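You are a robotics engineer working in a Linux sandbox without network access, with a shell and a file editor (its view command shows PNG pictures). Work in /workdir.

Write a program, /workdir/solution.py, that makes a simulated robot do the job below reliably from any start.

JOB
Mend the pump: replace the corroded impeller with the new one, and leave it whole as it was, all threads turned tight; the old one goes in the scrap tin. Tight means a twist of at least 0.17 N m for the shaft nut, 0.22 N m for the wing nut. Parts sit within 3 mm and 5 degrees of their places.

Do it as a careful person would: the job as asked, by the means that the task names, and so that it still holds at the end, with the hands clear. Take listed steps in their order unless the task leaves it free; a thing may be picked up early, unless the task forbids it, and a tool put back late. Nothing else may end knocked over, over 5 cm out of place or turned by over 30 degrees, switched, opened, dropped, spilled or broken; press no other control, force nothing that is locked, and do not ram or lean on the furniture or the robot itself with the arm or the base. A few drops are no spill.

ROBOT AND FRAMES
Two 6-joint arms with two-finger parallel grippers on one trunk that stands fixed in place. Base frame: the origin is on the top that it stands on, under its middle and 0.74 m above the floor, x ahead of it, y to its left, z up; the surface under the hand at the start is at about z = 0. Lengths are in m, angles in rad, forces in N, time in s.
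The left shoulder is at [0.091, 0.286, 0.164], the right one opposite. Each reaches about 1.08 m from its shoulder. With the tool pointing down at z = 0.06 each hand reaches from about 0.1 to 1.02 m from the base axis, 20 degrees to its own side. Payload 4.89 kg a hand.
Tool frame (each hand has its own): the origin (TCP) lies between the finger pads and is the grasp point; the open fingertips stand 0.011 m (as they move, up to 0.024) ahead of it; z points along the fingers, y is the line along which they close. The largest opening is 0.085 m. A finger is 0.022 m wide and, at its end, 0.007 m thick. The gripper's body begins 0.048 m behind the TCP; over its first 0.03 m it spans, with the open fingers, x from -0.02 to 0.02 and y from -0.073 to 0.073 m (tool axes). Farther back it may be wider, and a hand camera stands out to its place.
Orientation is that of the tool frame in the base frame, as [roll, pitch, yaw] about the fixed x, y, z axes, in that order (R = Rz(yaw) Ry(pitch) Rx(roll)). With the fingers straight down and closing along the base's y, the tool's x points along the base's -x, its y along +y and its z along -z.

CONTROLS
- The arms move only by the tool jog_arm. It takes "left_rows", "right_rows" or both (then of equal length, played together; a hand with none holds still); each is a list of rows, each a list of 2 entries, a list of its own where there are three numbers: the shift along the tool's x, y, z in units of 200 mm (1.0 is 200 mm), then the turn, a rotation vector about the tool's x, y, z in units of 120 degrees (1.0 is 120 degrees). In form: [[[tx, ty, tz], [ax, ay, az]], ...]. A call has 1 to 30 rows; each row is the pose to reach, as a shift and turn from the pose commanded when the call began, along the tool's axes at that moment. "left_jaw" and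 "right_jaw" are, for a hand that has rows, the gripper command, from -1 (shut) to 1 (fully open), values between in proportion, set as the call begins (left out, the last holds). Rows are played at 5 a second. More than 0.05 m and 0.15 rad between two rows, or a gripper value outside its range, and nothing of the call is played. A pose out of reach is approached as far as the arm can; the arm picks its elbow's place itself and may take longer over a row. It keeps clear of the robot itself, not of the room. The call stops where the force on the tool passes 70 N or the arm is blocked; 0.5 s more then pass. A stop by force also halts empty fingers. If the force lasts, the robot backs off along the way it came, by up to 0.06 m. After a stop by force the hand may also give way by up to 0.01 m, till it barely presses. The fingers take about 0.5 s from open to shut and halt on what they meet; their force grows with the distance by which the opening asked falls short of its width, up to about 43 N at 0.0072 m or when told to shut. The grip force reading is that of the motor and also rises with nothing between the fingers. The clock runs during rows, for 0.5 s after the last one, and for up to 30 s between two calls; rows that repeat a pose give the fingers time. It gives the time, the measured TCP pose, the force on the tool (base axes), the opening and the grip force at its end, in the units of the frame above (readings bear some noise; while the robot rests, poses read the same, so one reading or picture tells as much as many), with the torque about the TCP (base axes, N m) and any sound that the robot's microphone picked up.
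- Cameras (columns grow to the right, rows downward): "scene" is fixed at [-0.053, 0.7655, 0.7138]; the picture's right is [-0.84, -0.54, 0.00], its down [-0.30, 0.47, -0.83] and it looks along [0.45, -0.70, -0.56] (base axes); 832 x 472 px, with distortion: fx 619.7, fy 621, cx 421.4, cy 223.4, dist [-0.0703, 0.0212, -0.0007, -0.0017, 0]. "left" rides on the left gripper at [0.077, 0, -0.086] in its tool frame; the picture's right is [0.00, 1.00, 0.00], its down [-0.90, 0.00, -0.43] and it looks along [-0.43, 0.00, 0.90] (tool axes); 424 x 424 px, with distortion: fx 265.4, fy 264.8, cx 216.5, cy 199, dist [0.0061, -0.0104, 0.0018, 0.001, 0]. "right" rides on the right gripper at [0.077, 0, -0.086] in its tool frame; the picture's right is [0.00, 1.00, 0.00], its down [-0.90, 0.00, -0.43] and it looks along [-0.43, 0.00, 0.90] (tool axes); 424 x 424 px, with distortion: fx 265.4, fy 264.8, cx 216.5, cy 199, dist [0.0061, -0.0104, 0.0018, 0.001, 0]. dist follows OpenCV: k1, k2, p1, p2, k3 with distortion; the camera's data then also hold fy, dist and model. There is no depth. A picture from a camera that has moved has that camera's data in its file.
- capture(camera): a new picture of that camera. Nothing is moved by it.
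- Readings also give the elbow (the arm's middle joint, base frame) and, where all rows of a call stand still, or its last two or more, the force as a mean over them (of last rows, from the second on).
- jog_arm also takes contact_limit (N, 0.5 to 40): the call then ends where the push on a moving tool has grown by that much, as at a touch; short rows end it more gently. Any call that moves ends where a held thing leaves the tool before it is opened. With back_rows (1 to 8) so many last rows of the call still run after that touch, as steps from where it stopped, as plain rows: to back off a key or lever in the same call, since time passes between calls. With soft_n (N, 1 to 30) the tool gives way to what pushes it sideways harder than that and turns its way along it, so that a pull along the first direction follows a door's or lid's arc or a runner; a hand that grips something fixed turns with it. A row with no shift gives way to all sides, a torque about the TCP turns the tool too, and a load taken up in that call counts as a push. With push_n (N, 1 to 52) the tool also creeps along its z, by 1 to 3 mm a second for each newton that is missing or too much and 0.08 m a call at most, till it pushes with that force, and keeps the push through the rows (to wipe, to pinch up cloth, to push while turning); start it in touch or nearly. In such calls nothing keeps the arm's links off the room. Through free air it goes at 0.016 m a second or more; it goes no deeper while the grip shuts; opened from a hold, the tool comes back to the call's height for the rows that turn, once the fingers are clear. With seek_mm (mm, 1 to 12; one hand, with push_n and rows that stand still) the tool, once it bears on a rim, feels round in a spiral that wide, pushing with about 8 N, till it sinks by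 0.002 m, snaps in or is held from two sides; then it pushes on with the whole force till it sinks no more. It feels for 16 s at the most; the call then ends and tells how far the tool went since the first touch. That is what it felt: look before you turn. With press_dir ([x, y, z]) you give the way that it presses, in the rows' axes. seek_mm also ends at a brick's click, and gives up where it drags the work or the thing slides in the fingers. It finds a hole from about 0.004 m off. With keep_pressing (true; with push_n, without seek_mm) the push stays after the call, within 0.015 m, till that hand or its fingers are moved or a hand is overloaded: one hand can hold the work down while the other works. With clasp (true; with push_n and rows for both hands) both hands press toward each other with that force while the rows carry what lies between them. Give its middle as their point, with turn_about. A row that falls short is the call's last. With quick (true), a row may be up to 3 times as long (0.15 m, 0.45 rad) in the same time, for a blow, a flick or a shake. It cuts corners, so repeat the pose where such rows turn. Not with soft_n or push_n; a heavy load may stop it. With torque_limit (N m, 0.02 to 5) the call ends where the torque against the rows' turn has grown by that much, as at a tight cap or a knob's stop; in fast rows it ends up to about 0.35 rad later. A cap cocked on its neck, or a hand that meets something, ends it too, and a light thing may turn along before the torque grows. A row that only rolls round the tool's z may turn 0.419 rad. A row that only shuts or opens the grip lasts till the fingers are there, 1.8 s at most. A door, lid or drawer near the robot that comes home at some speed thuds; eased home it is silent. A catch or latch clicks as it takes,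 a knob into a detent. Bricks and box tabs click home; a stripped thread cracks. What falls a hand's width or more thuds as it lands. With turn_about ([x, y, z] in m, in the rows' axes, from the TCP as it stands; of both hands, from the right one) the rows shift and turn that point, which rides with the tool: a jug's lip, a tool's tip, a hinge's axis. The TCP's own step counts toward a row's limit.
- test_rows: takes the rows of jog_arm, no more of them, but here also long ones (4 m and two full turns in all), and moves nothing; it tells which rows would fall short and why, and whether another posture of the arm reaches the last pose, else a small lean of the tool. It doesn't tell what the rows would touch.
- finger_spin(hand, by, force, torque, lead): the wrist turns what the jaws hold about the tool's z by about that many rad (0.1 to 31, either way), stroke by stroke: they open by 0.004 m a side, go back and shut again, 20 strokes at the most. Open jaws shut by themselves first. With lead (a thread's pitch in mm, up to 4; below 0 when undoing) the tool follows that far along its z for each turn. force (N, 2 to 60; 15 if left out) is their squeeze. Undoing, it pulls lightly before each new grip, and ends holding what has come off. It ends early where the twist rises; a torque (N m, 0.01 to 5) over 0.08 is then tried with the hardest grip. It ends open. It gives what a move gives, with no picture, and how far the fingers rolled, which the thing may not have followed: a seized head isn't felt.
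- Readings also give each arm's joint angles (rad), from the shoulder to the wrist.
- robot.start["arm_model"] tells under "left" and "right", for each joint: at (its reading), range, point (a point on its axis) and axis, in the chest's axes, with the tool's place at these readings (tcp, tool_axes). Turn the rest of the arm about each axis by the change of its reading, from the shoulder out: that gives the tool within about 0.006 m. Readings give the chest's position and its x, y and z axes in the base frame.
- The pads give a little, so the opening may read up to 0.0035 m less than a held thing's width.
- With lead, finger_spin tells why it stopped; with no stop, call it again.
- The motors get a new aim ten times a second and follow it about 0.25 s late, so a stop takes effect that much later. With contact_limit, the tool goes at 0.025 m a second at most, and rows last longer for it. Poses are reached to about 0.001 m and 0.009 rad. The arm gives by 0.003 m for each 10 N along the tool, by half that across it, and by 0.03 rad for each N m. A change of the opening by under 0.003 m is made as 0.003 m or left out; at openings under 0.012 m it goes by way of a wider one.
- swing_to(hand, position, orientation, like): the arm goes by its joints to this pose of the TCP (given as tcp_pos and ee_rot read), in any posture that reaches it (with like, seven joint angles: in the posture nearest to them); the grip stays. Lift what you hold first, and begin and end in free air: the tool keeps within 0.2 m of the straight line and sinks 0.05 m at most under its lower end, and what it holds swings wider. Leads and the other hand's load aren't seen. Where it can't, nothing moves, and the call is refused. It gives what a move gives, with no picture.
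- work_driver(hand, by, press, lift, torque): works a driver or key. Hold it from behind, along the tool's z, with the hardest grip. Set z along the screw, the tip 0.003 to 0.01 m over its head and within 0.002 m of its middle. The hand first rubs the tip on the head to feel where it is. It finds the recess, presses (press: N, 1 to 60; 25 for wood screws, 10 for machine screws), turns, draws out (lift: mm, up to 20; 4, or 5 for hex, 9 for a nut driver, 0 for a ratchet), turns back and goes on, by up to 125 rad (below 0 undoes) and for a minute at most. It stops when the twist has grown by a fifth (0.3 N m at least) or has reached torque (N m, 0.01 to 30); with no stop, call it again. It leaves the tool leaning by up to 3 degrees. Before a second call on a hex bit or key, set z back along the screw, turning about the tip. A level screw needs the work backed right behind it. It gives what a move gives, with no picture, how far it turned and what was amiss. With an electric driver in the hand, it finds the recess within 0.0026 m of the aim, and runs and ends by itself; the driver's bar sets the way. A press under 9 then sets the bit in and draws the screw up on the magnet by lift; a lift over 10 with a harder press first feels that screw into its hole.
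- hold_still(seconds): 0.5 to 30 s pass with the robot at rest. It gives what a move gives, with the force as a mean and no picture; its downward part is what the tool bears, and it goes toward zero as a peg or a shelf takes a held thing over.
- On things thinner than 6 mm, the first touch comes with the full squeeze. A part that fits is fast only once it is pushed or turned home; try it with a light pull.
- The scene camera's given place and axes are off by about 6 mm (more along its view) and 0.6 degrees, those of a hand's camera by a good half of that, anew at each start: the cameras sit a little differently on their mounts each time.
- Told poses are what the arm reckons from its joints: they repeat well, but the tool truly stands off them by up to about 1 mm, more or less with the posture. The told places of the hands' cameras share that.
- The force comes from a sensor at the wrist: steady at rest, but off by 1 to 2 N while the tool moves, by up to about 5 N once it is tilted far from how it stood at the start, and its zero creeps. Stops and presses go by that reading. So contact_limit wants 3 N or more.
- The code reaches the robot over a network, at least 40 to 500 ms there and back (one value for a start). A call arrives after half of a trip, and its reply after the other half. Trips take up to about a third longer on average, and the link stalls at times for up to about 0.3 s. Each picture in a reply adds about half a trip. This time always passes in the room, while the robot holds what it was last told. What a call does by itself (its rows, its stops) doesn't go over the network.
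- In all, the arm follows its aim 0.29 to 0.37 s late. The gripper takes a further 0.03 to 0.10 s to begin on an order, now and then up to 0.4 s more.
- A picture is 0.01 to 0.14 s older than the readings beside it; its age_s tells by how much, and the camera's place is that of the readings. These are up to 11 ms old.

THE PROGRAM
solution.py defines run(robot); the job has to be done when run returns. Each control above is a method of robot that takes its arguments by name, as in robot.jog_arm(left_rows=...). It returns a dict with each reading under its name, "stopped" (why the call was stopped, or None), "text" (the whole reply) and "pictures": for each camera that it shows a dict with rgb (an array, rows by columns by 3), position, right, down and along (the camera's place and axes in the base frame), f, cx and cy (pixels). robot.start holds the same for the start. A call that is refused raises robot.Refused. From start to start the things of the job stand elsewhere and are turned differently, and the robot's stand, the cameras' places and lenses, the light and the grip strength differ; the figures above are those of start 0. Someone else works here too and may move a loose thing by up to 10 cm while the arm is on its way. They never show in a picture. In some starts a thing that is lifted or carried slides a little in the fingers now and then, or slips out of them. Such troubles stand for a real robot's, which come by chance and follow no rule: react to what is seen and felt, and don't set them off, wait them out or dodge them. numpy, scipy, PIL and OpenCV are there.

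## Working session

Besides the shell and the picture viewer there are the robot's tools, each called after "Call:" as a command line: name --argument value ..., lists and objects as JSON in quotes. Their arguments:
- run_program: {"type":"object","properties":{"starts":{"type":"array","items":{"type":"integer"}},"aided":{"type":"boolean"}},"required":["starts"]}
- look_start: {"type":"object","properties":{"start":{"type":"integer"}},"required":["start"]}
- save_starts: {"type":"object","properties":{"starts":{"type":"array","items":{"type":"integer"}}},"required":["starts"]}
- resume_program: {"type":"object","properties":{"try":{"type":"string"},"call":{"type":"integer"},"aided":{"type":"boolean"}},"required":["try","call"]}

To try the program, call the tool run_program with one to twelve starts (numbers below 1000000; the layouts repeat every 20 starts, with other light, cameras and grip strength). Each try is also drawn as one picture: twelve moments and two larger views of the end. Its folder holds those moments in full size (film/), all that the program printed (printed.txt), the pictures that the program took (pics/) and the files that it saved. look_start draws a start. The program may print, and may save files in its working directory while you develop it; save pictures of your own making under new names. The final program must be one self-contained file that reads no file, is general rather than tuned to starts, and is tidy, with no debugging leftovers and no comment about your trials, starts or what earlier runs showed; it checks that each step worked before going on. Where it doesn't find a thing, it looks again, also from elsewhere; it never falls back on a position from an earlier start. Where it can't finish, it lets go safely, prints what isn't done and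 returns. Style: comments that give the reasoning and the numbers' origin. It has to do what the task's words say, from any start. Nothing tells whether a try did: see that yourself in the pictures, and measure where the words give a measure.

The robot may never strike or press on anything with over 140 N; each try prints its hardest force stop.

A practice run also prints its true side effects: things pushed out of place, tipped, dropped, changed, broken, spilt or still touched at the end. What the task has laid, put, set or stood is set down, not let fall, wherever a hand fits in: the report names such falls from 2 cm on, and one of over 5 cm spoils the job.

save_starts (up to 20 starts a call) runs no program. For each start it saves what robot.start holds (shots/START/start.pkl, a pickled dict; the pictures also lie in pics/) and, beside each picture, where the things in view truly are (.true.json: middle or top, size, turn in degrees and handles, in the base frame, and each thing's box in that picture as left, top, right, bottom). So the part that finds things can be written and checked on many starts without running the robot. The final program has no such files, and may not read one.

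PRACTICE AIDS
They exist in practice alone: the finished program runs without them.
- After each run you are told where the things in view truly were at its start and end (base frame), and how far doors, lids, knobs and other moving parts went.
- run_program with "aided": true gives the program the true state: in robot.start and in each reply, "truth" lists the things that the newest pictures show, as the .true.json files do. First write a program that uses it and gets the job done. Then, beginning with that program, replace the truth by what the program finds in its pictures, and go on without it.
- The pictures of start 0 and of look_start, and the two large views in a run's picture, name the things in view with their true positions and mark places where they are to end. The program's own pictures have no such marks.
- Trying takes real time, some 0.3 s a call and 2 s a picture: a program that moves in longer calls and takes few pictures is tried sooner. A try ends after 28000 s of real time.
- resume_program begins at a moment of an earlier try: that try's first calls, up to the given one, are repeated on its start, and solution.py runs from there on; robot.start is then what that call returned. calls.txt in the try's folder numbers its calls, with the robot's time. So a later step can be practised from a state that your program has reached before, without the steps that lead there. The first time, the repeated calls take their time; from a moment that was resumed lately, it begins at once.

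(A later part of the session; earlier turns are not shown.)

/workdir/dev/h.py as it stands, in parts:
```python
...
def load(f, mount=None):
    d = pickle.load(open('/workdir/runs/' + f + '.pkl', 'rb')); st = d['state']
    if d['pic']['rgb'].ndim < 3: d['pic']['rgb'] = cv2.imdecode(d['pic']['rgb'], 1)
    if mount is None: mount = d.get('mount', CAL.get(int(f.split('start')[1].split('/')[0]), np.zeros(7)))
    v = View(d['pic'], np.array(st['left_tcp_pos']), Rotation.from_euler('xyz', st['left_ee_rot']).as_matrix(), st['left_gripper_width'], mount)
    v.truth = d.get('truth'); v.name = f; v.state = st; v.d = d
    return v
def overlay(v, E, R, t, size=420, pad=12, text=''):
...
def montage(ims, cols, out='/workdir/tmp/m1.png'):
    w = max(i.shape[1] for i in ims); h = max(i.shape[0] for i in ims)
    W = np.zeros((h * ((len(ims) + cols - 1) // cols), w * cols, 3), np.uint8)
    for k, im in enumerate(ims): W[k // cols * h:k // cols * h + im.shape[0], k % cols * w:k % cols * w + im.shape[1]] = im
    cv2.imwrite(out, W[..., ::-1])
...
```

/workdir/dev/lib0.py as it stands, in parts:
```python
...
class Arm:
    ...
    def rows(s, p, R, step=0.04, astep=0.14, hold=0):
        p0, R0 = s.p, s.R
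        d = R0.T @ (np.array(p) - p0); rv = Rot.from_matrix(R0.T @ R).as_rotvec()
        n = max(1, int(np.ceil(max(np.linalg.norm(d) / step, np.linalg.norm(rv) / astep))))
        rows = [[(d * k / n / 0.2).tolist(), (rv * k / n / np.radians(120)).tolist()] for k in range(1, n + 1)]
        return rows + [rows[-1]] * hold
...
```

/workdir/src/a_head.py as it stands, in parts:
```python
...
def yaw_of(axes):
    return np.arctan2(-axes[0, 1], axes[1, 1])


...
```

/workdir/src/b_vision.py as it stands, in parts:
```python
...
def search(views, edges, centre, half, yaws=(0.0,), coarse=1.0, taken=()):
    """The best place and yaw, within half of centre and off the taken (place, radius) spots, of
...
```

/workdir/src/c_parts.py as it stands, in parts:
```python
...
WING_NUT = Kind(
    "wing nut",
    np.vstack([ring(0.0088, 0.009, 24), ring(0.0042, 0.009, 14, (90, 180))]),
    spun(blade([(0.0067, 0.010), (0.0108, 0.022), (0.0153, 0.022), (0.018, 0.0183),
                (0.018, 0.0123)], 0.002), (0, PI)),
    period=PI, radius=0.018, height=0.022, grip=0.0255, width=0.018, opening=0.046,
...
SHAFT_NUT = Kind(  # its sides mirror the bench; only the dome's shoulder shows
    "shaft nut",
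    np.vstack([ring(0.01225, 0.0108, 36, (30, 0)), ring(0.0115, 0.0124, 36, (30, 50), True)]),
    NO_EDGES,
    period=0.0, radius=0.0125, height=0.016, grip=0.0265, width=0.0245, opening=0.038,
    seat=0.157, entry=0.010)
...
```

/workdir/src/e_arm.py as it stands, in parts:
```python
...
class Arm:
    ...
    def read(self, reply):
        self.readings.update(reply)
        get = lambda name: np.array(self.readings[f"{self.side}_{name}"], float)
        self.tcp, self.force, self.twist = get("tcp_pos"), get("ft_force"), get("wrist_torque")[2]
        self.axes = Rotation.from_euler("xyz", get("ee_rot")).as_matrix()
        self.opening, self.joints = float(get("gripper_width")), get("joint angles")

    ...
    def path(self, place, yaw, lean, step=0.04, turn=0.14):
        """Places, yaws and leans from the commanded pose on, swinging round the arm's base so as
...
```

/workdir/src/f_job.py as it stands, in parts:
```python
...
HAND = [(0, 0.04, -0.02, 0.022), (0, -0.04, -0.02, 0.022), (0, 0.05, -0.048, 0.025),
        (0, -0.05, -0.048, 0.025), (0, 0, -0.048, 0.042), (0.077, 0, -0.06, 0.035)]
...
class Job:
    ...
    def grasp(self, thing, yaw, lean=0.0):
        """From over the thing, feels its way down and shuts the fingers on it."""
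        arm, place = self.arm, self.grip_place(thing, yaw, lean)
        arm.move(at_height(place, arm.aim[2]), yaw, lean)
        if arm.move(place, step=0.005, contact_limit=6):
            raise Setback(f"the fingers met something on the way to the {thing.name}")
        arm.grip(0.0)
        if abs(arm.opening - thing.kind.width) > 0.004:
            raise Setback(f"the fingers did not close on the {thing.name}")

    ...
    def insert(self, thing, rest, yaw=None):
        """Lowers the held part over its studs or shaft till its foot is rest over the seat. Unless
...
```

```bash
cd /workdir/runs && cat > ../dev/stats.py <<'EOF'
import sys, re, glob, numpy as np
run = sys.argv[1]; rows = {}
for f in sorted(glob.glob('/workdir/runs/%s_start*/log.txt' % run)):
    st = f.split('start')[1].split('/')[0]; ctx = ''
    for l in open(f):
        l = l.strip()
        m = re.match(r'> (\w+)', l)
        if m and m[1] in ('hover_at_pump', 'pick_up', 'lay_down', 'confirm', 'scrap', 'find', 'insert', 'unscrew', 'lift_out', 'mend', 'measure_pump'): ctx = m[1]
        m = re.match(r'(SEE|HOLD) (.*?) (True|False) pic (\d+) agree (\S+)', l)
        if m:
            name = re.sub(r' \d', '', m[2]); e = re.search(r'err \[(.*?)\] dyaw (\S+)', l) or re.search(r'change \[(.*?)\] \[.* (\S+) ?\]', l)
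            err = np.array(e[1].split(), float)[:2] if e else np.zeros(2)
            rows.setdefault((m[1], name, ctx), []).append((float(m[5]), np.hypot(*err), st, m[4], err, e[2] if e else ''))
for k in sorted(rows):
    r = rows[k]; a = np.array([x[0] for x in r]); e = np.array([x[1] for x in r]); E = np.array([x[4] for x in r])
    print('%-4s %-17s %-13s n%2d agree %.2f %.2f %.2f err mean %s max %.1f' % (*k, len(r), a.min(), np.median(a), a.max(), E.mean(0).round(1), e.max()), ' '.join('%s/%s:%.2f,%.1f' % (x[2], x[3], x[0], x[1]) for x in r if x[0] < 0.4 or x[1] > 2.5))
EOF
python ../dev/stats.py 013; grep -h PUMP 013_start*/log.txt
```

```text
HOLD corroded impeller hover_at_pump n 8 agree 0.82 0.85 0.88 err mean [ 0.1 -0.3] max 1.5 
HOLD cover             hover_at_pump n 9 agree 0.78 0.82 0.86 err mean [ 0.2 -0.4] max 1.5 
HOLD cover             insert        n 6 agree 0.75 0.80 0.83 err mean [ 0.1 -0.1] max 0.5 
HOLD cover             pick_up       n 6 agree 0.80 0.82 0.86 err mean [ 0.1 -0.2] max 1.6 
HOLD diffuser plate    hover_at_pump n 9 agree 0.69 0.73 0.80 err mean [ 0.1 -0.2] max 1.2 
HOLD diffuser plate    insert        n 6 agree 0.67 0.76 0.77 err mean [ 0.1 -0.1] max 0.8 
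HOLD diffuser plate    pick_up       n 6 agree 0.68 0.76 0.90 err mean [-0.2 -0.3] max 1.2 
HOLD new impeller      insert        n 8 agree 0.72 0.81 0.86 err mean [-0.5 -0.4] max 1.9 
HOLD new impeller      pick_up       n 8 agree 0.73 0.78 0.84 err mean [-0.1 -0.1] max 1.3 
HOLD shaft nut         hover_at_pump n 9 agree 0.27 0.53 0.65 err mean [0.7 0.4] max 2.4 27/222:0.38,0.9 31/240:0.27,1.1
HOLD shaft nut         insert        n 8 agree -0.02 0.56 0.65 err mean [0.3 0.5] max 2.0 36/289:-0.02,0.3
HOLD shaft nut         pick_up       n 8 agree 0.57 0.69 0.78 err mean [-0. -0.] max 1.2 
HOLD wing nut          hover_at_pump n33 agree 0.02 0.26 0.65 err mean [ 0.1 -0.4] max 2.1 20/67:0.13,0.8 20/120:0.16,1.3 20/167:0.35,1.1 22/76:0.14,1.3 22/121:0.07,0.2 22/170:0.15,1.0 27/156:0.09,0.5 29/156:0.16,0.9 30/68:0.06,0.5 30/123:0.06,0.7 31/72:0.15,1.3 31/159:0.26,1.1 32/111:0.12,1.2 34/68:0.05,0.4 34/119:0.02,0.8 34/169:0.02,0.6 36/68:0.26,0.7 36/113:0.19,0.5 36/163:0.13,0.2
HOLD wing nut          insert        n14 agree 0.18 0.58 0.67 err mean [ 0.5 -0.4] max 2.2 22/503:0.18,0.7 30/489:0.34,0.2
HOLD wing nut          pick_up       n14 agree 0.43 0.54 0.72 err mean [-0.2  0.1] max 1.1 
SEE  corroded impeller hover_at_pump n 8 agree 0.83 0.85 0.86 err mean [-0.3 -0.4] max 1.4 
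SEE  corroded impeller scrap         n 8 agree 0.91 0.93 0.93 err mean [-0.2 -0.5] max 2.0 
SEE  cover             confirm       n 6 agree 0.71 0.72 0.77 err mean [-0.4 -0.6] max 1.6 
SEE  cover             hover_at_pump n 9 agree 0.70 0.73 0.74 err mean [-0.6 -0.2] max 1.9 
SEE  cover             lay_down      n 9 agree 0.87 0.90 0.92 err mean [-0.6 -0.3] max 2.1 
SEE  cover             pick_up       n 6 agree 0.86 0.88 0.91 err mean [-0.7 -0.6] max 2.0 
SEE  diffuser plate    confirm       n 6 agree 0.84 0.85 0.87 err mean [ 0.  -0.5] max 1.6 
SEE  diffuser plate    hover_at_pump n 9 agree 0.82 0.85 0.91 err mean [-0.2 -0.2] max 1.5 
SEE  diffuser plate    lay_down      n 9 agree 0.83 0.89 0.91 err mean [-0.2 -0.4] max 1.9 
SEE  diffuser plate    pick_up       n 7 agree 0.82 0.88 0.94 err mean [-0.2 -0.6] max 1.8 
SEE  new impeller      confirm       n 8 agree 0.73 0.77 0.81 err mean [-0.4 -0.4] max 1.8 
SEE  new impeller      find          n 2 agree 0.72 0.79 0.86 err mean [1.2 0. ] max 1.3 
SEE  new impeller      lay_down      n 1 agree 0.78 0.78 0.78 err mean [0.6 0.4] max 0.7 
SEE  new impeller      measure_pump  n12 agree 0.54 0.74 0.78 err mean [ 0. -0.] max 2.9 31/30:0.60,2.9
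SEE  new impeller      pick_up       n 9 agree 0.08 0.80 0.82 err mean [ 0.9 -6.7] max 58.8 25/250:0.08,58.8
SEE  scrap tin         measure_pump  n12 agree 0.85 0.89 0.92 err mean [1.1 1. ] max 6.1 25/30:0.86,4.3 27/30:0.90,2.8 29/30:0.92,5.9 30/30:0.85,3.8 36/30:0.89,6.1 38/30:0.91,2.9
SEE  scrap tin         scrap         n 8 agree 0.62 0.72 0.80 err mean [-0.2 -0.1] max 2.5 22/261:0.80,2.5
SEE  shaft nut         confirm       n 7 agree 0.88 0.92 0.94 err mean [ 0.2 -0.7] max 1.5 
SEE  shaft nut         hover_at_pump n 9 agree 0.67 0.80 0.92 err mean [-0.1 -0.5] max 1.6 
SEE  shaft nut         lay_down      n 8 agree 0.84 0.86 0.89 err mean [-0.2 -0.2] max 2.2 
SEE  shaft nut         pick_up       n 8 agree 0.71 0.83 0.87 err mean [-0.1 -0.5] max 1.7 
SEE  wing nut          confirm       n10 agree 0.51 0.60 0.68 err mean [ 0.2 -0.1] max 1.3 
SEE  wing nut          hover_at_pump n34 agree 0.47 0.58 0.66 err mean [ 0.  -0.4] max 1.7 
SEE  wing nut          lay_down      n31 agree 0.48 0.59 0.64 err mean [-0.1 -0.4] max 2.0 
SEE  wing nut          pick_up       n14 agree 0.55 0.60 0.72 err mean [ 0.  -0.3] max 1.5 
  PUMP [0.29   0.1487 0.    ] 0.0010 [-0.2  1.3  1.7  0.3  5.9 -2.1 -0.9] agree 0.74
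  PUMP [0.3396 0.099  0.    ] -0.0006 [-1.5  3.   1.   0.1  1.5 -3.1 -0.5] agree 0.71
  PUMP [0.2409 0.1003 0.    ] -0.0005 [-0.8  1.1 -1.9 -4.4  8.6 -3.7 -3.2] agree 0.72
  PUMP [0.2895 0.1487 0.    ] -0.0023 [ 1.  -1.5  3.9 -2.2 -3.6  4.4  0.9] agree 0.69
  PUMP [0.3407 0.151  0.    ] 0.0014 [ 2.5 -1.2  0.2 -6.3 -0.6 -0.6  3.1] agree 0.72
  PUMP [0.2396 0.1491 0.    ] 0.0014 [ 5.   2.9  2.8 -1.6 -4.1 -0.7 -0.2] agree 0.73
  PUMP [0.2403 0.2012 0.    ] -0.0031 [-0.3  3.7  6.8  2.5 -8.   1.9  2.3] agree 0.72
  PUMP [0.1906 0.1491 0.    ] 0.0018 [-3.6 -0.7  2.7 -0.4  5.9 -2.3 -1. ] agree 0.72
  PUMP [0.3393 0.0989 0.    ] -0.0003 [ 0.1 -1.8 -3.3  2.8  5.9 -1.2 -3.6] agree 0.72
  PUMP [0.289  0.1507 0.    ] 0.0027 [ 0.9  2.2  5.1 -8.5 -0.3  0.5 -0.4] agree 0.72
  PUMP [0.291  0.1514 0.    ] 0.0009 [ 1.7 -1.2  1.3  4.4  5.1 -1.2  1.7] agree 0.74
  PUMP [0.1903 0.1489 0.    ] -0.0001 [-3.4 -3.2 -6.  -6.8  3.9  1.1 -1. ] agree 0.72
```

```bash
cd /workdir/runs && sh() { sed 's/^ *//; s/TEXT.*\]//; s/(left hand): //; s/quick/q/; s/contact_limit/cl/' | cut -c1-200; }; grep -n -A22 'hover_at_pump' 013_start38/log.txt | head -24 | cut -d- -f2- | sh; echo; grep -A32 'hover_at_pump' 013_start34/log.txt | head -44 | sh
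```

```text
2.0385
> travel [0.365  0.1515 0.2385] -2.0385
#31 t=47.4 l r4 {'q': True, 'jaw': 0.08} [0.3651 0.1515 0.2504] y-2.037 F [ 0.4 -0.3  0.5] Tz 0.0 w 0.0465 g 0.0   
#32 t=48.6 l r2 {} [0.3651 0.1516 0.239 ] y-2.037 F [ 0.  -0.2  0.8] Tz 0.01 w 0.0465 g 0.1   
#33 t=48.6 capture m-c [0.1 0.1 0.5]
SEE wing nut 1 True pic 33 agree 0.59 [0.365  0.1514 0.163 ] -1.574 moved [ 0. -0.] err [1.  1.4 0. ] dyaw -0.2 tilt 0
> grasp <wing nut 1 [0.365  0.1514 0.163 ] -1.574> -1.5742
#34 t=50.6 l r5 {} [0.3651 0.1516 0.239 ] y-1.574 F [0.2 0.1 0.5] Tz -0.02 w 0.0465 g 0.2   
#35 t=53.6 l r11 {'cl': 6} [0.3648 0.1517 0.1888] y-1.574 F [ 0.2 -0.4  0.5] Tz -0.01 w 0.0465 g 0.1   
#36 t=55.2 l r3 {'jaw': -1.0} [0.3638 0.1517 0.1889] y-1.574 F [-3.2  0.   1.3] Tz -0.01 w 0.0179 g 44.7   
#37 t=58.1 l r10 {'q': True, 'jaw': -1.0} [0.3633 0.1491 0.1897] y1.102 F [-5.2 -8.9 -1.8] Tz -0.04 w 0.0179 g 44.9   
#38 t=61.7 l r11 {'q': True, 'jaw': 0.08} [0.3647 0.1515 0.1893] y-2.043 F [-0.1  0.   0.2] Tz 0.01 w 0.0456 g 0.0   
#39 t=65.0 l r11 {'q': True, 'jaw': -1.0} [0.3635 0.149  0.1901] y1.103 F [-3.3 -9.6 -3.3] Tz -0.02 w 0.0179 g 39.9   
#40 t=68.6 l r11 {'q': True, 'jaw': 0.08} [0.3645 0.151  0.1904] y-2.037 F [ 0.6 -0.1  0. ] Tz -0.03 w 0.0459 g 0.1   
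#41 t=71.8 l r11 {'q': True, 'jaw': -1.0} [0.3634 0.1493 0.1909] y1.105 F [-6.1 -7.4 -2.4] Tz -0.04 w 0.0179 g 44.8   
#42 t=75.5 l r11 {'q': True, 'jaw': 0.08} [0.3647 0.1515 0.1902] y-2.041 F [ 0.5 -0.4  0.1] Tz -0.01 w 0.0456 g 0.1   
#43 t=78.7 l r11 {'q': True, 'jaw': -1.0} [0.3633 0.1491 0.1909] y1.103 F [-4.4 -8.8 -3.2] Tz -0.06 w 0.0179 g 44.8   
#44 t=82.5 l r11 {'q': True, 'jaw': 0.08} [0.3646 0.1514 0.1912] y-2.041 F [-0.1  0.2 -0.1] Tz -0.01 w 0.0456 g 0.1   
#45 t=85.7 l r11 {'q': True, 'jaw': -1.0} [0.3633 0.1492 0.1919] y1.102 F [-4.2 -9.1 -2.5] Tz -0.06 w 0.0179 g 45.1   
#46 t=89.3 l r11 {'q': True, 'jaw': 0.08} [0.3646 0.1513 0.191 ] y-2.044 F [ 0.4 -0.1 -0.2] Tz 0.01 w 0.0456 g 0.1   
#47 t=92.5 l r11 {'q': True, 'jaw': -1.0} [0.3634 0.1491 0.1922] y1.105 F [-4.3 -9.  -4.1] Tz -0.05 w 0.0179 g 45.4   
#48 t=96.2 l r11 {'q': True, 'jaw': 0.08} [0.3648 0.1514 0.1918] y-2.035 F [ 0.4 -0.4  0.1] Tz 0.0 w 0.0456 g 0.1   
#49 t=99.6 l r11 {'q': True, 'jaw': -1.0} [0.3633 0.1491 0.1934] y1.102 F [-4.3 -8.7 -2.4] Tz -0.05 w 0.0179 g 45.5   

> hover_at_pump <wing nut 1 [0.4133 0.0989 0.163 ] -0.000> -2.1053
> travel [0.4133 0.0989 0.2385] -2.1053
#31 t=46.4 l r4 {'q': True, 'jaw': 0.08} [0.4134 0.0987 0.2501] y-2.106 F [-0.6  0.3  0.1] Tz 0.0 w 0.0464 g 0.0   
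#32 t=47.5 l r2 {} [0.4133 0.0988 0.2388] y-2.107 F [0.1 0.3 0.5] Tz 0.01 w 0.0464 g 0.1   
#33 t=47.5 capture m-c [-0.  -0.1  0.3]
SEE wing nut 1 True pic 33 agree 0.52 [0.4134 0.099  0.163 ] -1.568 moved [0.  0.1] err [-0.6 -1.   0. ] dyaw 0.2 tilt 0
> grasp <wing nut 1 [0.4134 0.099  0.163 ] -1.568> -1.5676
#34 t=49.7 l r5 {} [0.4133 0.0988 0.2387] y-1.569 F [0.2 0.  0.7] Tz 0.01 w 0.0464 g 0.2   
#35 t=52.6 l r11 {'cl': 6} [0.4136 0.0989 0.1888] y-1.569 F [ 0.  -0.1  1. ] Tz 0.0 w 0.0464 g 0.1   
#36 t=54.5 l r3 {'jaw': -1.0} [0.4138 0.099  0.1891] y-1.570 F [2.5 0.3 1.8] Tz 0.01 w 0.018 g 35.9   
#37 t=57.2 l r10 {'q': True, 'jaw': -1.0} [0.4146 0.1009 0.1894] y1.037 F [ 6.5  4.5 -1.5] Tz -0.03 w 0.018 g 35.8   
#38 t=60.9 l r11 {'q': True, 'jaw': 0.08} [0.4137 0.0987 0.1883] y-2.107 F [0.2 0.3 0.3] Tz 0.01 w 0.0461 g 0.1   
#39 t=64.1 l r11 {'q': True, 'jaw': -1.0} [0.4148 0.1009 0.1893] y1.046 F [ 6.1  3.7 -2.2] Tz -0.03 w 0.018 g 35.9   
#40 t=67.7 l r11 {'q': True, 'jaw': 0.08} [0.4138 0.0989 0.1893] y-2.104 F [0.3 0.3 0.3] Tz 0.0 w 0.0461 g 0.1   
#41 t=71.1 l r11 {'q': True, 'jaw': -1.0} [0.4144 0.1009 0.1899] y1.046 F [ 6.2  3.8 -1.5] Tz -0.03 w 0.018 g 35.7   
#42 t=74.7 l r11 {'q': True, 'jaw': 0.08} [0.4136 0.0989 0.1895] y-2.103 F [0.4 0.3 0.6] Tz 0.01 w 0.0461 g 0.0   
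#43 t=77.9 l r11 {'q': True, 'jaw': -1.0} [0.4147 0.101  0.1903] y1.041 F [ 6.2  4.4 -2. ] Tz -0.03 w 0.018 g 36.0   
#44 t=81.5 l r11 {'q': True, 'jaw': 0.08} [0.4134 0.0991 0.1904] y-2.106 F [0.2 0.1 0.2] Tz -0.01 w 0.0461 g 0.0   
#45 t=84.7 l r11 {'q': True, 'jaw': -1.0} [0.4144 0.1009 0.1911] y1.039 F [ 5.7  4.3 -0.7] Tz -0.04 w 0.018 g 35.5   
#46 t=88.3 l r11 {'q': True, 'jaw': 0.08} [0.4137 0.099  0.1909] y-2.105 F [0.5 0.1 0.7] Tz 0.0 w 0.0461 g 0.1   
#47 t=91.5 l r11 {'q': True, 'jaw': -1.0} [0.4144 0.1008 0.1917] y1.041 F [ 5.7  3.6 -2.8] Tz -0.03 w 0.018 g 36.5   
#48 t=95.1 l r11 {'q': True, 'jaw': 0.08} [0.4136 0.0988 0.1918] y-2.109 F [ 0.1 -0.3  0.1] Tz -0.01 w 0.0461 g 0.1   
#49 t=98.3 l r11 {'q': True, 'jaw': -1.0} [0.4147 0.1009 0.1927] y1.041 F [ 5.1  4.6 -1.8] Tz -0.05 w 0.018 g 35.9   
> comes_free 0.0050
#50 t=99.7 l r7 {'cl': 4} [0.4147 0.1009 0.1927] y1.046 F [1.2 3.  0.4] Tz -0.04 w 0.018 g 35.5 STOP row 4 the force on the tool changed by as much  TRUE-IN-HAND [ 1.3  0.1 25.7] tilt 0 yaw 1
= comes_free False
#51 t=102.7 l r11 {'q': True, 'jaw': 0.08} [0.4124 0.0974 0.1926] y-2.116 F [ 0.3 -0.1  0.3] Tz 0.0 w 0.0461 g 0.1   
#52 t=106.0 l r11 {'q': True, 'jaw': -1.0} [0.4153 0.1022 0.1933] y1.034 F [12.8 14.8 -1.1] Tz 0.02 w 0.018 g 35.7   
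> comes_free 0.0050
#53 t=107.6 l r7 {'cl': 4} [0.4153 0.1022 0.1933] y1.032 F [0.7 0.1 0.4] Tz -0.01 w 0.018 g 35.7 STOP row 5 the force on the tool changed by as much  TRUE-IN-HAND [ 2.9 -0.1 25.3] tilt 0 yaw -178
= comes_free False
#54 t=110.6 l r11 {'q': True, 'jaw': 0.08} [0.4138 0.0988 0.1931] y-2.107 F [0.6 0.  0.3] Tz -0.01 w 0.0461 g 0.0   
#55 t=113.9 l r11 {'q': True, 'jaw': -1.0} [0.4145 0.1007 0.1941] y1.037 F [ 6.3  4.1 -2.8] Tz -0.04 w 0.018 g 35.7   
--
> hover_at_pump <wing nut 2 [0.3023 0.163  0.163 ] -0.000> -2.0786
> travel [0.3023 0.163  0.2385] -2.0786
#77 t=164.1 l r6 {} [0.2003 0.1502 0.2585] y0.248 F [ 0.1  0.  -0.5] Tz -0.01 w 0.0464 g 0.1   
#78 t=166.7 l r9 {'q': True, 'jaw': 0.08} [0.3019 0.1635 0.2584] y-2.074 F [-0.7 -0.1  0.1] Tz -0.01 w 0.0464 g 0.1   
#79 t=167.9 l r2 {} [0.3021 0.1636 0.2386] y-2.074 F [-0.1 -0.1  0.9] Tz 0.01 w 0.0464 g 0.0   
#80 t=167.9 capture m-c [-0.2  0.6  0.1]
SEE wing nut 2 True pic 80 agree 0.60 [0.3023 0.1632 0.163 ] -1.569 moved [0.  0.2] err [-0.7 -0.8  0. ] dyaw 0.1 tilt 0
> grasp <wing nut 2 [0.3023 0.1632 0.163 ] -1.569> -1.5694
#81 t=170.0 l r5 {} [0.3021 0.1636 0.2387] y-1.564 F [-0.1  0.1  0.7] Tz 0.01 w 0.0464 g 0.1   
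#82 t=173.0 l r11 {'cl': 6} [0.3019 0.1635 0.1886] y-1.566 F [ 0.2 -0.2  0.8] Tz 0.01 w 0.0464 g 0.1   
```

```bash
cd /workdir/runs && cat > ../dev/t20.py <<'EOF'
import re, glob, numpy as np
np.set_printoptions(precision=2, suppress=True)
for f in sorted(glob.glob('/workdir/runs/013_start*/log.txt')):
    A, b, E = [], [], []
    for l in open(f):
        m = re.search(r'\] y(\S+) F \[(.*?)\].*TRUE-IN-HAND \[(.*?)\]', l)
        if m and np.abs(np.array(m[2].split(), float)).max() < 2:
            yaw = float(m[1]); h = np.array(m[3].split(), float)
            if abs(h[1]) < 2.5: A.append([-np.sin(yaw), np.cos(yaw)]); b.append(h[1])
        m = re.search(r'SEE (.*?) True.*err \[(.*?)\]', l)
        if m and 'tin' not in m[1] and 'cover' not in m[1]: E.append(np.array(m[2].split(), float)[:2])
    d = np.linalg.lstsq(np.array(A), np.array(b), rcond=None)[0] if len(A) > 3 else np.zeros(2)
    print(f.split('/')[-2], len(A), 'told tool - true', -d, ' vision - true', np.mean(E, 0), '+-', np.std(E, 0))
EOF
python ../dev/t20.py
```

```text
013_start20 78 told tool - true [ 0.45 -0.07]  vision - true [-0.05 -1.13] +- [0.27 0.32]
013_start22 103 told tool - true [-0.18  0.07]  vision - true [-0.56 -1.  ] +- [0.29 0.22]
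013_start25 103 told tool - true [ 0.01 -0.11]  vision - true [0.91 0.16] +- [0.27 0.2 ]
013_start27 62 told tool - true [-0.45 -0.6 ]  vision - true [-0.52 -1.31] +- [0.29 0.3 ]
013_start29 74 told tool - true [-0.07  0.72]  vision - true [0.53 0.96] +- [0.39 0.38]
013_start30 88 told tool - true [0.01 0.  ]  vision - true [-0.44 -0.82] +- [0.25 0.32]
013_start31 41 told tool - true [-0.    0.29]  vision - true [0.34 1.28] +- [0.4  0.58]
013_start32 22 told tool - true [-0.13 -0.1 ]  vision - true [ 0.52 -0.75] +- [0.2  0.17]
013_start34 79 told tool - true [ 0.03 -0.06]  vision - true [-0.77 -1.03] +- [0.28 0.27]
013_start36 56 told tool - true [-0.    0.32]  vision - true [-0.94  0.53] +- [0.57 0.24]
013_start38 0 told tool - true [-0. -0.]  vision - true [1.25 1.4 ] +- [0.25 0.  ]
013_start39 20 told tool - true [ 0.14 -0.01]  vision - true [ 0.5 -1.1] +- [0.21 0.38]
```

```bash
cd /workdir && cat > dev/t21.py <<'EOF'
exec(open('dev/h.py').read())
for st in (38, 34):
    for f in sorted(glob.glob('runs/013_start%d/[0-9]*.pkl' % st))[:16:2]:
        v = load(f[5:-4]); print(st, f[-7:-4], np.round(v.tcp, 4), '%.2f' % yaw_of(v.tool), np.round((v.told_place - v.tcp) @ v.tool * 1000, 2), np.round(Rotation.from_matrix(v.tool.T @ v.told_axes).as_rotvec() * 1000, 1))
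EOF
python dev/t21.py
```

```text
38 005 [0.3796 0.1203 0.4601] 0.00 [ 75.73   1.07 -86.45] [-347.6 -349.3 1543.1]
38 009 [ 0.3593 -0.1998  0.4603] 1.57 [ 75.82  -0.93 -86.55] [-348.9 -349.9 1541.5]
38 013 [0.3793 0.0001 0.4599] -1.57 [ 77.73   0.93 -86.65] [-346.8 -346.6 1542.1]
38 017 [0.2196 0.0806 0.4598] -3.14 [ 77.88  -0.75 -86.25] [-347.5 -349.6 1542.6]
38 021 [0.2196 0.0806 0.46  ] 1.57 [ 76.   -0.8 -86.4] [-349.4 -351.2 1543.7]
38 026 [0.2923 0.152  0.2503] 0.33 [ 75.75   0.5  -86.35] [-350.5 -349.8 1543.1]
38 030 [0.2923 0.1518 0.25  ] -2.83 [ 77.82  -0.68 -86.3 ] [-347.9 -349.2 1541.2]
34 005 [0.3798 0.1196 0.4596] -0.00 [ 77.4   -0.59 -86.2 ] [-346.8 -350.  1541.4]
34 009 [ 0.3598 -0.1996  0.4595] 1.57 [ 77.53   0.51 -86.56] [-348.3 -345.6 1544.6]
34 013 [0.3801 0.0004 0.4595] -1.57 [ 75.97  -0.84 -86.25] [-349.5 -350.1 1541.2]
34 017 [0.2197 0.0799 0.46  ] -3.14 [ 76.2    0.79 -86.  ] [-349.3 -348.7 1542. ]
34 021 [0.2198 0.0799 0.4605] 1.57 [ 77.45   0.91 -86.31] [-346.8 -348.5 1544. ]
34 026 [0.3366 0.1    0.2499] 0.26 [ 77.73  -0.66 -86.27] [-348.4 -349.2 1541.6]
34 030 [0.3366 0.0997 0.2495] -2.89 [ 75.77   0.55 -86.45] [-351.1 -347.7 1542.4]
34 068 [0.413  0.0987 0.2407] 1.04 [ 77.77   0.23 -86.26] [-347.  -348.2 1543.1]
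```

```bash
cd /workdir/runs && cat > ../dev/tight.py <<'EOF'
import re, glob, sys, numpy as np
for f in sorted(glob.glob('/workdir/runs/%s_start*/log.txt' % sys.argv[1])):
    L = [l.strip() for l in open(f)]; name = ''; on = False
    for l in L:
        m = re.match(r'> (screw_on|unscrew) <(.*?) \[', l)
        if m: name = m[2]
        if l.startswith('> tighten'): on = True; out = []; y0 = None; continue
        if on and (l.startswith('= tighten') or l.startswith('!!')):
            on = False; print(f.split('/')[-2][9:], name[:1] + name[-1], 'g%s' % g, ' '.join(out), l[10:16]); continue
        m = re.search(r'\] y(\S+) F \[(.*?)\] Tz (\S+) w (\S+) g (\S+)', l)
        if on and m:
            y = float(m[1]); F = np.array(m[2].split(), float); g = m[5]
            if y0 is None: y0 = y
            if "'jaw'" in l or 'torque' in l: out.append('[%.2f:%s%s]' % ((y0 - y) % 6.283, m[3], 'S' if 'STOP' in l else ''))
            else: out.append('%d' % (100 * float(m[3])) + ('(%.0fN)' % np.hypot(*F[:2]) if np.hypot(*F[:2]) > 8 else ''))
EOF
python ../dev/tight.py 013
```

```text
20 st g36.3 [0.00:0.01] [4.10:0.05] [4.51:0.04] False
20 st g36.7 [0.00:0.02] [1.95:-0.13S] 17 22 26 33 42 True
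20 w3 g33.6 [0.00:0.0] [3.14:0.07] False
20 w3 g29.9 [0.00:0.03] [0.66:-0.14S] 13 19 23 34 39 40 34 37 39 30(9N) 34(11N) 22(11N) 28(15N) 28(15N) 30(18N) 42(21N) -3 : stop
22 st g41.1 [0.00:-0.03] [4.09:-0.02] [4.50:0.0] False
22 st g41.3 [0.00:-0.03] [1.93:-0.16S] 14 17 31 28 43 True
22 w3 g37.4 [0.00:-0.06] [3.14:0.03] False
22 w3 g37.5 [0.00:-0.05] [0.61:-0.14S] 10 15 20 24 32 40 47 40 50 True
22 w2 g37.4 [0.00:0.02] [1.56:-0.18S] 14 12 14 13 19 19 10 9 6 6 4 7 17 10 25 8 19 28 [3.12:0.3] 19 33 38(8N) 41(8N) 46 57 True
25 st g40.8 [0.00:0.04] [4.09:0.05] [4.50:0.04] False
25 st g40.7 [0.00:0.06] [2.01:-0.13S] 24 24 18 26 25 19 6 23 43 36 True
25 w3 g37.7 [0.00:0.05] [3.14:0.09] False
25 w3 g37.5 [0.00:0.03] [0.74:-0.16S] 23 22 35 39 46 54 True
25 w2 g37.1 [0.00:0.07] [1.90:-0.11S] 20 23 24 21 24 20 22 25 23 23 21 8 28 30 32 37 28 30 True
25 w1 g37.6 [0.00:0.01] [2.95:-0.09S] 16 20 19 28 34 28 44 50 True
27 st g39.3 [0.00:0.02] [4.09:0.03] [4.50:0.01] False
27 st g38.3 [0.00:0.01] [1.85:-0.13S] 17 23 18 6 6 17 17 30 43 True
29 st g32.0 [0.00:-0.02] [4.09:0.0] [4.49:0.01] False
29 st g33.1 [0.00:-0.03] [2.05:-0.15S] 11 9 15 26 30 37 30 28 22 14 13 11 24 28 28 28 18 14 True
29 w3 g29.0 [0.00:-0.06] [0.66:-0.19S] 11 18 24 32 36 47 45 True
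29 w2 g30.7 [0.00:-0.07] [1.26:-0.07S] 6 5 6 [2.28:-0.05S] 15 12 17 20 19 22 20 20 21 23 24(10N) 26(10N) 27(10N) 26(10N) 15(11N) 14(10N) 30(10N) 28(13N) True
29 w1 g29.9 [0.00:-0.06] [3.07:-0.18S] 10 12 14 24 32 26 48 52 True
30 st g40.8 [0.00:-0.02] [4.09:0.03] [4.50:0.01] False
30 st g40.9 [0.00:-0.01] [1.91:-0.11S] 17 37 30 24 20 13 -4 19 32 42 True
30 w3 g37.5 [0.00:0.02] [3.14:0.04] False
30 w3 g37.5 [0.00:0.02] [0.73:-0.2S] 21 26 24 40 39 51 True
30 w2 g37.8 [0.00:-0.11] [0.04:-0.16S] 24 10 10 18 22 30 17 17 21 22 19 25 35 47 77 True
34 st g35.5 [0.00:-0.01] [4.09:0.02] [4.50:0.0] False
34 st g35.2 [0.00:-0.01] [1.95:-0.13S] 17 9 19 8 4 19 24 31 32 35 22 26 19 13 9 21 41 32 True
34 w3 g26.2 [0.00:0.03] [0.73:-0.18S] 13 21 25 17 32 33 32 32(9N) 33(9N) 31(13N) 17(15N) 25(15N) 26(19N) 28(22N) 30(23N) -4 : stop
```

```bash
cd /workdir && cat > dev/tape.py <<'EOF'
import pickle, sys, numpy as np
from scipy.spatial.transform import Rotation
np.set_printoptions(precision=4, suppress=True, linewidth=200)
def tape(run):
    out = []
    with open('/workdir/runs/%s/tape.pkl' % run, 'rb') as fh:
        while True:
            try: out.append(pickle.load(fh))
            except EOFError: return out
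def show(run, a, b, name):
    T = tape(run); y0 = None
    for n in range(a, b + 1):
        f, r = T[n]
        if 'left_tcp_pos' not in r: continue
        tcp = np.array(r['left_tcp_pos']); R = Rotation.from_euler('xyz', r['left_ee_rot']).as_matrix(); yaw = np.degrees(np.arctan2(-R[0, 1], R[1, 1]))
        ts = [t for t in r.get('truth') or [] if t['name'] == name]
        t = min(ts, key=lambda t: np.linalg.norm(np.array(t['centre']) - tcp)) if ts else {}
        print(n, tcp, 'hand %.0f' % yaw, 'part', t.get('yaw'), t.get('centre'), 'tilt', t.get('tilt'), 'F', r['left_ft_force'], 'T', r['left_wrist_torque'], 'w', r['left_gripper_width'], 'S' if r.get('stopped') else '')
if __name__ == '__main__': show(sys.argv[1], int(sys.argv[2]), int(sys.argv[3]), sys.argv[4] if len(sys.argv) > 4 else 'wing nut')
EOF
grep -n -A1 '> tighten' runs/013_start25/log.txt | grep '#' | cut -c1-30; grep -A1 '> tighten' runs/013_start29/log.txt | grep '#' | cut -c1-30
```

```text
480-        #324 t=724.4 l r3 
486-        #328 t=738.2 l r3 
611-        #413 t=910.4 l r3 
616-        #416 t=921.1 l r3 
688-        #472 t=1046.2 l r3
769-        #537 t=1182.5 l r3
        #297 t=764.6 l r3 {'ja
        #301 t=779.6 l r3 {'ja
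        #396 t=995.8 l r3 {'ja
        #447 t=1128.6 l r3 {'j
        #519 t=1293.5 l r3 {'j
```

```bash
cd /workdir && python dev/tape.py 013_start25 468 494; echo; python dev/tape.py 013_start20 396 415
```

```text
468 [0.2024 0.1634 0.2024] hand -128 part -128.0 [0.203, 0.164, 0.175] tilt 0 F [-5.1, -3.5, 0.3] T [-0.05, -0.08, 0.07] w 0.004 
469 [0.2039 0.1646 0.2021] hand 52 part -128.0 [0.203, 0.164, 0.175] tilt 0 F [-1.1, -0.2, 0.2] T [0.02, -0.16, 0.03] w 0.046 
470 [0.2025 0.1634 0.2017] hand -128 part 52.0 [0.203, 0.164, 0.175] tilt 0 F [-5.7, -3.4, 1.0] T [-0.01, -0.03, 0.06] w 0.004 
471 [0.2043 0.1643 0.2015] hand 52 part 52.0 [0.203, 0.164, 0.175] tilt 0 F [-0.5, -0.3, 0.1] T [0.05, -0.09, 0.06] w 0.046 
472 [0.2039 0.1646 0.2016] hand 52 part 52.0 [0.203, 0.164, 0.175] tilt 0 F [-2.4, 1.5, 1.4] T [0.06, -0.01, 0.07] w 0.004 
473 [0.2037 0.1631 0.2009] hand -57 part -57.0 [0.203, 0.164, 0.174] tilt 0 F [-2.7, 0.9, 3.0] T [-0.16, -0.28, -0.11] w 0.004 S
474 [0.2037 0.1631 0.2009] hand -60 part -59.0 [0.203, 0.164, 0.174] tilt 0 F [-3.4, 1.9, 4.1] T [-0.25, -0.26, 0.2] w 0.004 
475 [0.2036 0.1631 0.2009] hand -64 part -63.0 [0.203, 0.164, 0.174] tilt 0 F [-3.5, 1.3, 3.4] T [-0.22, -0.28, 0.23] w 0.004 
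476 [0.2036 0.163  0.2009] hand -68 part -68.0 [0.203, 0.164, 0.174] tilt 0 F [-2.2, 0.8, 2.2] T [-0.15, -0.12, 0.24] w 0.004 
477 [0.2035 0.163  0.2009] hand -72 part -72.0 [0.203, 0.164, 0.174] tilt 0 F [-1.9, 0.6, 0.8] T [-0.06, -0.2, 0.21] w 0.004 
478 [0.2035 0.163  0.2009] hand -76 part -76.0 [0.203, 0.164, 0.174] tilt 0 F [-1.7, 1.6, 1.9] T [-0.21, -0.15, 0.24] w 0.004 
479 [0.2034 0.163  0.2009] hand -80 part -80.0 [0.203, 0.164, 0.174] tilt 0 F [-0.7, -0.2, 0.4] T [0.0, -0.04, 0.2] w 0.004 
480 [0.2033 0.163  0.2008] hand -84 part -83.0 [0.203, 0.164, 0.174] tilt 0 F [-0.8, -0.3, -0.2] T [-0.08, -0.1, 0.22] w 0.004 
481 [0.2033 0.163  0.2008] hand -88 part -87.0 [0.203, 0.164, 0.174] tilt 0 F [-1.3, -0.7, 0.1] T [0.04, -0.11, 0.25] w 0.004 
482 [0.2033 0.163  0.2008] hand -92 part -91.0 [0.203, 0.164, 0.174] tilt 0 F [-4.5, -0.4, 0.6] T [0.04, -0.03, 0.23] w 0.004 
483 [0.2032 0.163  0.2008] hand -96 part -95.0 [0.203, 0.164, 0.174] tilt 0 F [-4.4, -0.5, 0.8] T [0.03, 0.07, 0.23] w 0.004 
484 [0.2028 0.1629 0.2011] hand -100 part -99.0 [0.203, 0.164, 0.174] tilt 0 F [-3.7, -0.1, 0.9] T [0.06, 0.1, 0.21] w 0.004 
485 [0.2028 0.1629 0.2011] hand -104 part -104.0 [0.203, 0.164, 0.174] tilt 0 F [-3.7, -1.0, 0.3] T [0.07, 0.07, 0.08] w 0.004 
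486 [0.2027 0.1629 0.2011] hand -108 part -107.0 [0.203, 0.164, 0.174] tilt 0 F [-5.1, -0.3, 0.0] T [-0.02, -0.01, 0.29] w 0.004 
487 [0.2027 0.1629 0.2011] hand -112 part -111.0 [0.203, 0.164, 0.174] tilt 0 F [-5.2, -0.1, 0.9] T [-0.03, -0.05, 0.3] w 0.004 
488 [0.2026 0.163  0.201 ] hand -116 part -115.0 [0.203, 0.164, 0.174] tilt 0 F [-4.9, 0.1, 0.6] T [-0.06, -0.02, 0.32] w 0.004 
489 [0.2025 0.163  0.201 ] hand -120 part -119.0 [0.203, 0.164, 0.174] tilt 0 F [-5.2, 0.7, 2.0] T [-0.21, 0.1, 0.37] w 0.004 
490 [0.2025 0.163  0.201 ] hand -124 part -123.0 [0.203, 0.164, 0.174] tilt 0 F [-5.0, -1.4, 0.0] T [0.15, -0.12, 0.28] w 0.004 
491 [0.2024 0.1631 0.201 ] hand -128 part -127.0 [0.203, 0.164, 0.174] tilt 0 F [-4.4, 1.3, 2.6] T [-0.18, 0.16, 0.3] w 0.004 
492 [0.2024 0.1631 0.201 ] hand -128 part -127.0 [0.203, 0.164, 0.174] tilt 0 F [-1.1, -0.4, 0.7] T [0.04, -0.17, 0.02] w 0.046 
493 [0.2033 0.1645 0.2391] hand -128 part -127.0 [0.203, 0.164, 0.174] tilt 0 F [-0.6, -0.5, -0.2] T [0.08, -0.1, 0.04] w 0.046 

396 [0.2516 0.0843 0.2013] hand 46 part -134.0 [0.253, 0.086, 0.174] tilt 0 F [0.1, 1.0, -0.4] T [-0.13, 0.03, 0.03] w 0.0461 
397 [0.2517 0.0841 0.2013] hand 45 part -134.0 [0.253, 0.086, 0.174] tilt 0 F [0.8, -0.2, 0.7] T [-0.15, -0.02, 0.03] w 0.004 
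398 [0.2514 0.085  0.2013] hand 7 part -172.0 [0.253, 0.086, 0.174] tilt 0 F [-1.0, 2.6, 0.2] T [-0.11, -0.01, -0.14] w 0.004 S
399 [0.2514 0.085  0.2013] hand 4 part -174.0 [0.253, 0.086, 0.174] tilt 0 F [-0.4, 0.4, -0.5] T [-0.04, 0.01, 0.13] w 0.004 
400 [0.2513 0.0849 0.2013] hand 0 part -177.0 [0.253, 0.086, 0.174] tilt 0 F [0.4, 0.2, -0.5] T [-0.13, 0.11, 0.19] w 0.004 
401 [0.2512 0.0847 0.2013] hand -4 part -179.0 [0.253, 0.086, 0.174] tilt 0 F [-0.2, -1.2, 0.0] T [-0.02, 0.02, 0.23] w 0.0045 
402 [0.251  0.0849 0.2013] hand -8 part 177.0 [0.253, 0.086, 0.174] tilt 0 F [-0.1, -0.3, -0.4] T [0.02, 0.13, 0.34] w 0.0045 
403 [0.2509 0.085  0.2013] hand -12 part 174.0 [0.253, 0.086, 0.174] tilt 0 F [-0.7, 0.8, 0.5] T [-0.04, 0.07, 0.39] w 0.0045 
404 [0.2505 0.0849 0.2014] hand -16 part 172.0 [0.253, 0.086, 0.174] tilt 0 F [-4.5, -0.1, 0.9] T [-0.07, 0.06, 0.4] w 0.0045 
405 [0.2503 0.0847 0.2015] hand -19 part 171.0 [0.253, 0.086, 0.174] tilt 0 F [-4.5, -0.3, 0.3] T [-0.06, 0.02, 0.34] w 0.0048 
406 [0.25   0.084  0.2014] hand -24 part 170.0 [0.253, 0.086, 0.174] tilt 0 F [-5.1, -1.3, 0.2] T [-0.05, -0.05, 0.37] w 0.0051 
407 [0.2497 0.0837 0.2015] hand -27 part 170.0 [0.253, 0.086, 0.174] tilt 0 F [-4.3, -3.9, 0.0] T [-0.21, 0.03, 0.39] w 0.0056 
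408 [0.2495 0.0833 0.2014] hand -32 part 169.0 [0.253, 0.086, 0.174] tilt 0 F [-6.0, -6.6, 0.6] T [-0.12, 0.32, 0.3] w 0.0056 
409 [0.2493 0.083  0.2015] hand -36 part 168.0 [0.253, 0.086, 0.174] tilt 0 F [-7.4, -8.3, 0.0] T [-0.15, 0.06, 0.34] w 0.0061 
410 [0.2489 0.0822 0.2017] hand -40 part 168.0 [0.253, 0.086, 0.174] tilt 0 F [-7.3, -8.7, -0.3] T [-0.26, 0.21, 0.22] w 0.0061 
411 [0.2491 0.0816 0.2016] hand -44 part 168.0 [0.253, 0.086, 0.174] tilt 0 F [-9.4, -11.2, 0.1] T [-0.32, 0.22, 0.29] w 0.0061 
412 [0.2488 0.0811 0.2021] hand -48 part 168.0 [0.253, 0.086, 0.174] tilt 0 F [-6.7, -13.3, -0.1] T [-0.28, 0.17, 0.28] w 0.0061 
413 [0.2488 0.0806 0.202 ] hand -52 part 167.0 [0.253, 0.086, 0.174] tilt 0 F [-10.4, -14.1, 2.4] T [-0.36, 0.17, 0.3] w 0.0061 
414 [0.2484 0.0802 0.2021] hand -56 part 166.0 [0.253, 0.086, 0.174] tilt 0 F [-11.2, -17.9, 1.3] T [-0.5, 0.12, 0.42] w 0.0056 
415 [0.2538 0.0826 0.2039] hand -60 part 166.0 [0.253, 0.086, 0.174] tilt 0 F [2.7, 0.0, 0.4] T [-0.09, -0.1, -0.03] w 0.0 S
```

```bash
cd /workdir && cat > dev/t22.py <<'EOF'
import re, glob, sys, numpy as np
for f in sorted(glob.glob('/workdir/runs/%s_start*/log.txt' % sys.argv[1])):
    L = [l.strip() for l in open(f)]; cur = None; res = []
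    for l in L:
        m = re.match(r'> (screw_on|unscrew|lay_down|confirm) ?(?:<(.*?) \[)?', l)
        if m:
            if cur: res.append(cur)
            cur = dict(op=m[1], name=m[2], n=0, z=[], free=[], ins=0, y=[]) if m[1] in ('screw_on', 'unscrew') else None
        if cur:
            m = re.search(r'\{(.*?)\} \[(.*?)\] y(\S+)', l)
            if m and "'jaw': -1.0" in m[1] and (cur['op'] == 'screw_on' or 'quick' in m[1]): cur['n'] += 1
            if m and 'STOP' in l and "'contact_limit': 4" in m[1] and cur['n'] == 0 and cur['op'] == 'screw_on': cur['z'].append(m[2].split()[2])
            if l.startswith('= comes_free'): cur['free'].append(l[13])
    print(f.split('/')[-2][9:], ' | '.join('%s %s n%d %s %s' % (c['op'][:2], c['name'][0] + c['name'][-1], c['n'], ''.join(c['free']), ','.join(z[2:] for z in c['z'])) for c in res))
EOF
python dev/t22.py 013
```

```text
20 un w1 n13 FFFT  | un w2 n15 FFFFFFT  | un w3 n13 FFFFT  | un st n9 FFFFT  | sc st n8 F 1896,189
22 un w1 n16 FFFFFFT  | un w2 n13 FFT  | un w3 n13 FFFFFFT  | un st n9 FFFFT  | sc st n8 F 1891,1882 | sc w3 n12 F 1965,1957 | sc w2 n11 F 2,1997,196,1952
25 un w1 n13 FFT  | un w2 n13 FFT  | un w3 n13 FT  | un st n9 T  | sc st n8 F 1906,1898 | sc w3 n12 F 1971,1965 | sc w2 n11 F 2006,1995,1964,1959 | sc w1 n11 F 2004,1965,1956
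27 un w1 n13 FFT  | un w2 n13 FFT  | un w3 n13 FFT  | un st n9 T  | sc st n8 F 1893,1885
29 un w1 n13 FFT  | un w2 n13 T  | un w3 n14 FFT  | un st n9 FT  | sc st n8 F 1908,19 | sc w3 n12 F 1954,1947 | sc w2 n11 F 1965,1959 | sc w1 n11 F 1999,1988,1959,1952
30 un w1 n13 FFFFT  | un w2 n16 FFFFFFT  | un w3 n13 FFT  | un st n9 FFFT  | sc st n8 F 1906,19 | sc w3 n12 F 196,1955 | sc w2 n12 F 1997,1956,1947
31 un w1 n15 FFFFT  | un w2 n13 T  | un w3 n13 FT  | un st n15 FFFT 
32 un w1 n13 FFFFT  | un w2 n13 T  | un w3 n13 T 
34 un w1 n13 FFFFT  | un w2 n14 FFFFFFT  | un w3 n14 FFFFFT  | un st n9 FFFFT  | sc st n8 F 1895,189
36 un w1 n14 FFT  | un w2 n13 FFT  | un w3 n14 FFFFFT  | un st n10 FFFT 
38 
39 un w1 n13 T  | un w2 n13 T  | un w3 n13 T 
```

```bash
cd /workdir && cat > dev/slides.py <<'EOF'
import re, glob, sys, numpy as np
for f in sorted(glob.glob('/workdir/runs/%s_start*/log.txt' % sys.argv[1])):
    prev = None; name = ''; out = []
    for l in open(f):
        m = re.search(r'> (\w+) <(.*?) \[', l)
        if m: name = m[2]; op = m[1]
        m = re.search(r'#(\d+) .*\} \[(.*?)\] y.* w (\S+) .*TRUE-IN-HAND \[(.*?)\] tilt (\S+) yaw (\S+)', l)
        if m:
            cur = (np.array(m[4].split(), float), float(m[5]), float(m[6]), float(m[3]))
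            if prev and (np.abs(cur[0] - prev[0]).max() > 2.0 or abs(cur[1] - prev[1]) > 1.5 or abs((cur[2] - prev[2] + 180) % 360 - 180) > 2.5 or abs(cur[3] - prev[3]) > 0.0006) and "'jaw'" not in l:
                out.append('  #%s %s %s z%s d%s tilt %g>%g dyaw %g w %g>%g' % (m[1], op, name, m[2].split()[2], np.round(cur[0] - prev[0], 1), prev[1], cur[1], (cur[2] - prev[2] + 180) % 360 - 180, prev[3], cur[3]))
            prev = cur if "'jaw'" not in l else None
        elif re.search(r'#\d+ .* l r', l): prev = None
    print(f.split('/')[-2][9:]); print('\n'.join(out))
EOF
python dev/slides.py 013 | grep .; python - <<'EOF'
import sys; sys.path.insert(0, '/workdir/dev')
from tape import *
T = tape('013_start32'); print(T[156][1]['text']); print([t for t in T[156][1]['truth'] if t['name'] == 'wing nut'])
EOF
```

```text
20
22
  #124 grasp wing nut 2 z0.0754 d[ 0.9  0.1 -2.6] tilt 0>0 dyaw 0 w 0.0172>0.0172
  #501 insert wing nut 1 z0.2452 d[-0.5 -1.  -0.6] tilt 1>0 dyaw -11 w 0.018>0.0176
25
  #388 insert wing nut 3 z0.1971 d[-0.5 -0.5 -0.3] tilt 2>0 dyaw -1 w 0.018>0.018
27
29
  #259 insert new impeller z0.2514 d[-0.2 -2.1  0.6] tilt 0>0 dyaw 1 w 0.0256>0.0256
  #281 insert shaft nut z0.19 d[-1.7 -0.3  0.2] tilt 0>0 dyaw -3 w 0.0248>0.0244
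30
31
32
  #156 grasp wing nut 3 z0.2808 d[ 44.3 -36.7 255.7] tilt 0>0 dyaw 56 w 0.018>0
34
36
38
39
  #109 grasp wing nut 2 z0.2606 d[ 0.9  0.7 -0.1] tilt 0>0 dyaw -8 w 0.018>0.0177
t: 415.2
left_tcp_pos: [0.513, 0.1334, 0.2808]
left_ee_rot: [3.14, 0.002, 2.992]
left_ft_force: [-0.4, -0.6, 0.9]
left_wrist_torque: [0.1, -0.09, 0.01]
left_gripper_width: 0.0
left_grip_force: 33.8
left_joint angles: [0.312, 0.075, 0.0, 1.663, 1.74, 1.573, 0.161]
left_elbow: [0.0881, 0.404, 0.588]
right_tcp_pos: [-0.1811, -0.7636, 0.4993]
right_ee_rot: [3.14, -0.003, 0.637]
right_ft_force: [0.2, -0.5, 0.2]
right_wrist_torque: [0.11, 0.03, -0.01]
right_gripper_width: 0.0852
right_grip_force: 0.1
right_joint angles: [-2.508, -0.143, 0.0, 1.302, 1.155, 1.569, -0.005]
right_elbow: [0.1131, -0.3901, 0.5851]
left joints allow a turn about the tool's z of: [3.142, -2.793]
chest position: [-0.0, 0.0, 0.164]
chest axes: [[1.0, 0.0, 0.0], [0.0, 1.0, 0.0], [0.0, 0.0, 1.0]]
heard: thud
stopped in row 12 (left hand): the held thing left the tool; the commanded pose is now the measured one
[{'name': 'wing nut', 'centre': [0.441, 0.309, 0.011], 'size': [0.036, 0.018, 0.022], 'yaw': 41.0, 'tilt': 0, 'foot_top_z': [0.0, 0.022]}, {'name': 'wing nut', 'centre': [0.501, 0.27, 0.011], 'size': [0.036, 0.018, 0.022], 'yaw': 15.0, 'tilt': 0, 'foot_top_z': [0.0, 0.022]}, {'name': 'wing nut', 'centre': [0.464, 0.104, 0.011], 'size': [0.036, 0.018, 0.022], 'yaw': 48.0, 'tilt': 0, 'foot_top_z': [0.0, 0.022]}]
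```

```bash
cd /workdir && cat > dev/t23.py <<'EOF'
exec(open('dev/h.py').read())
ims = []
for f, K in [('013_start36/289', SHAFT_NUT), ('013_start36/285', SHAFT_NUT), ('013_start31/240', SHAFT_NUT), ('013_start27/222', SHAFT_NUT), ('013_start22/503', WING_NUT), ('013_start30/489', WING_NUT), ('013_start34/119', WING_NUT), ('013_start22/499', WING_NUT)]:
    v = load(f); R, t = v.d['hold']
    ims.append(overlay(v, K.edges, v.tool @ R, v.tcp + v.tool @ t, size=380, pad=30))
montage(ims, 4)
EOF
python dev/t23.py
```

```text
(no output)
```

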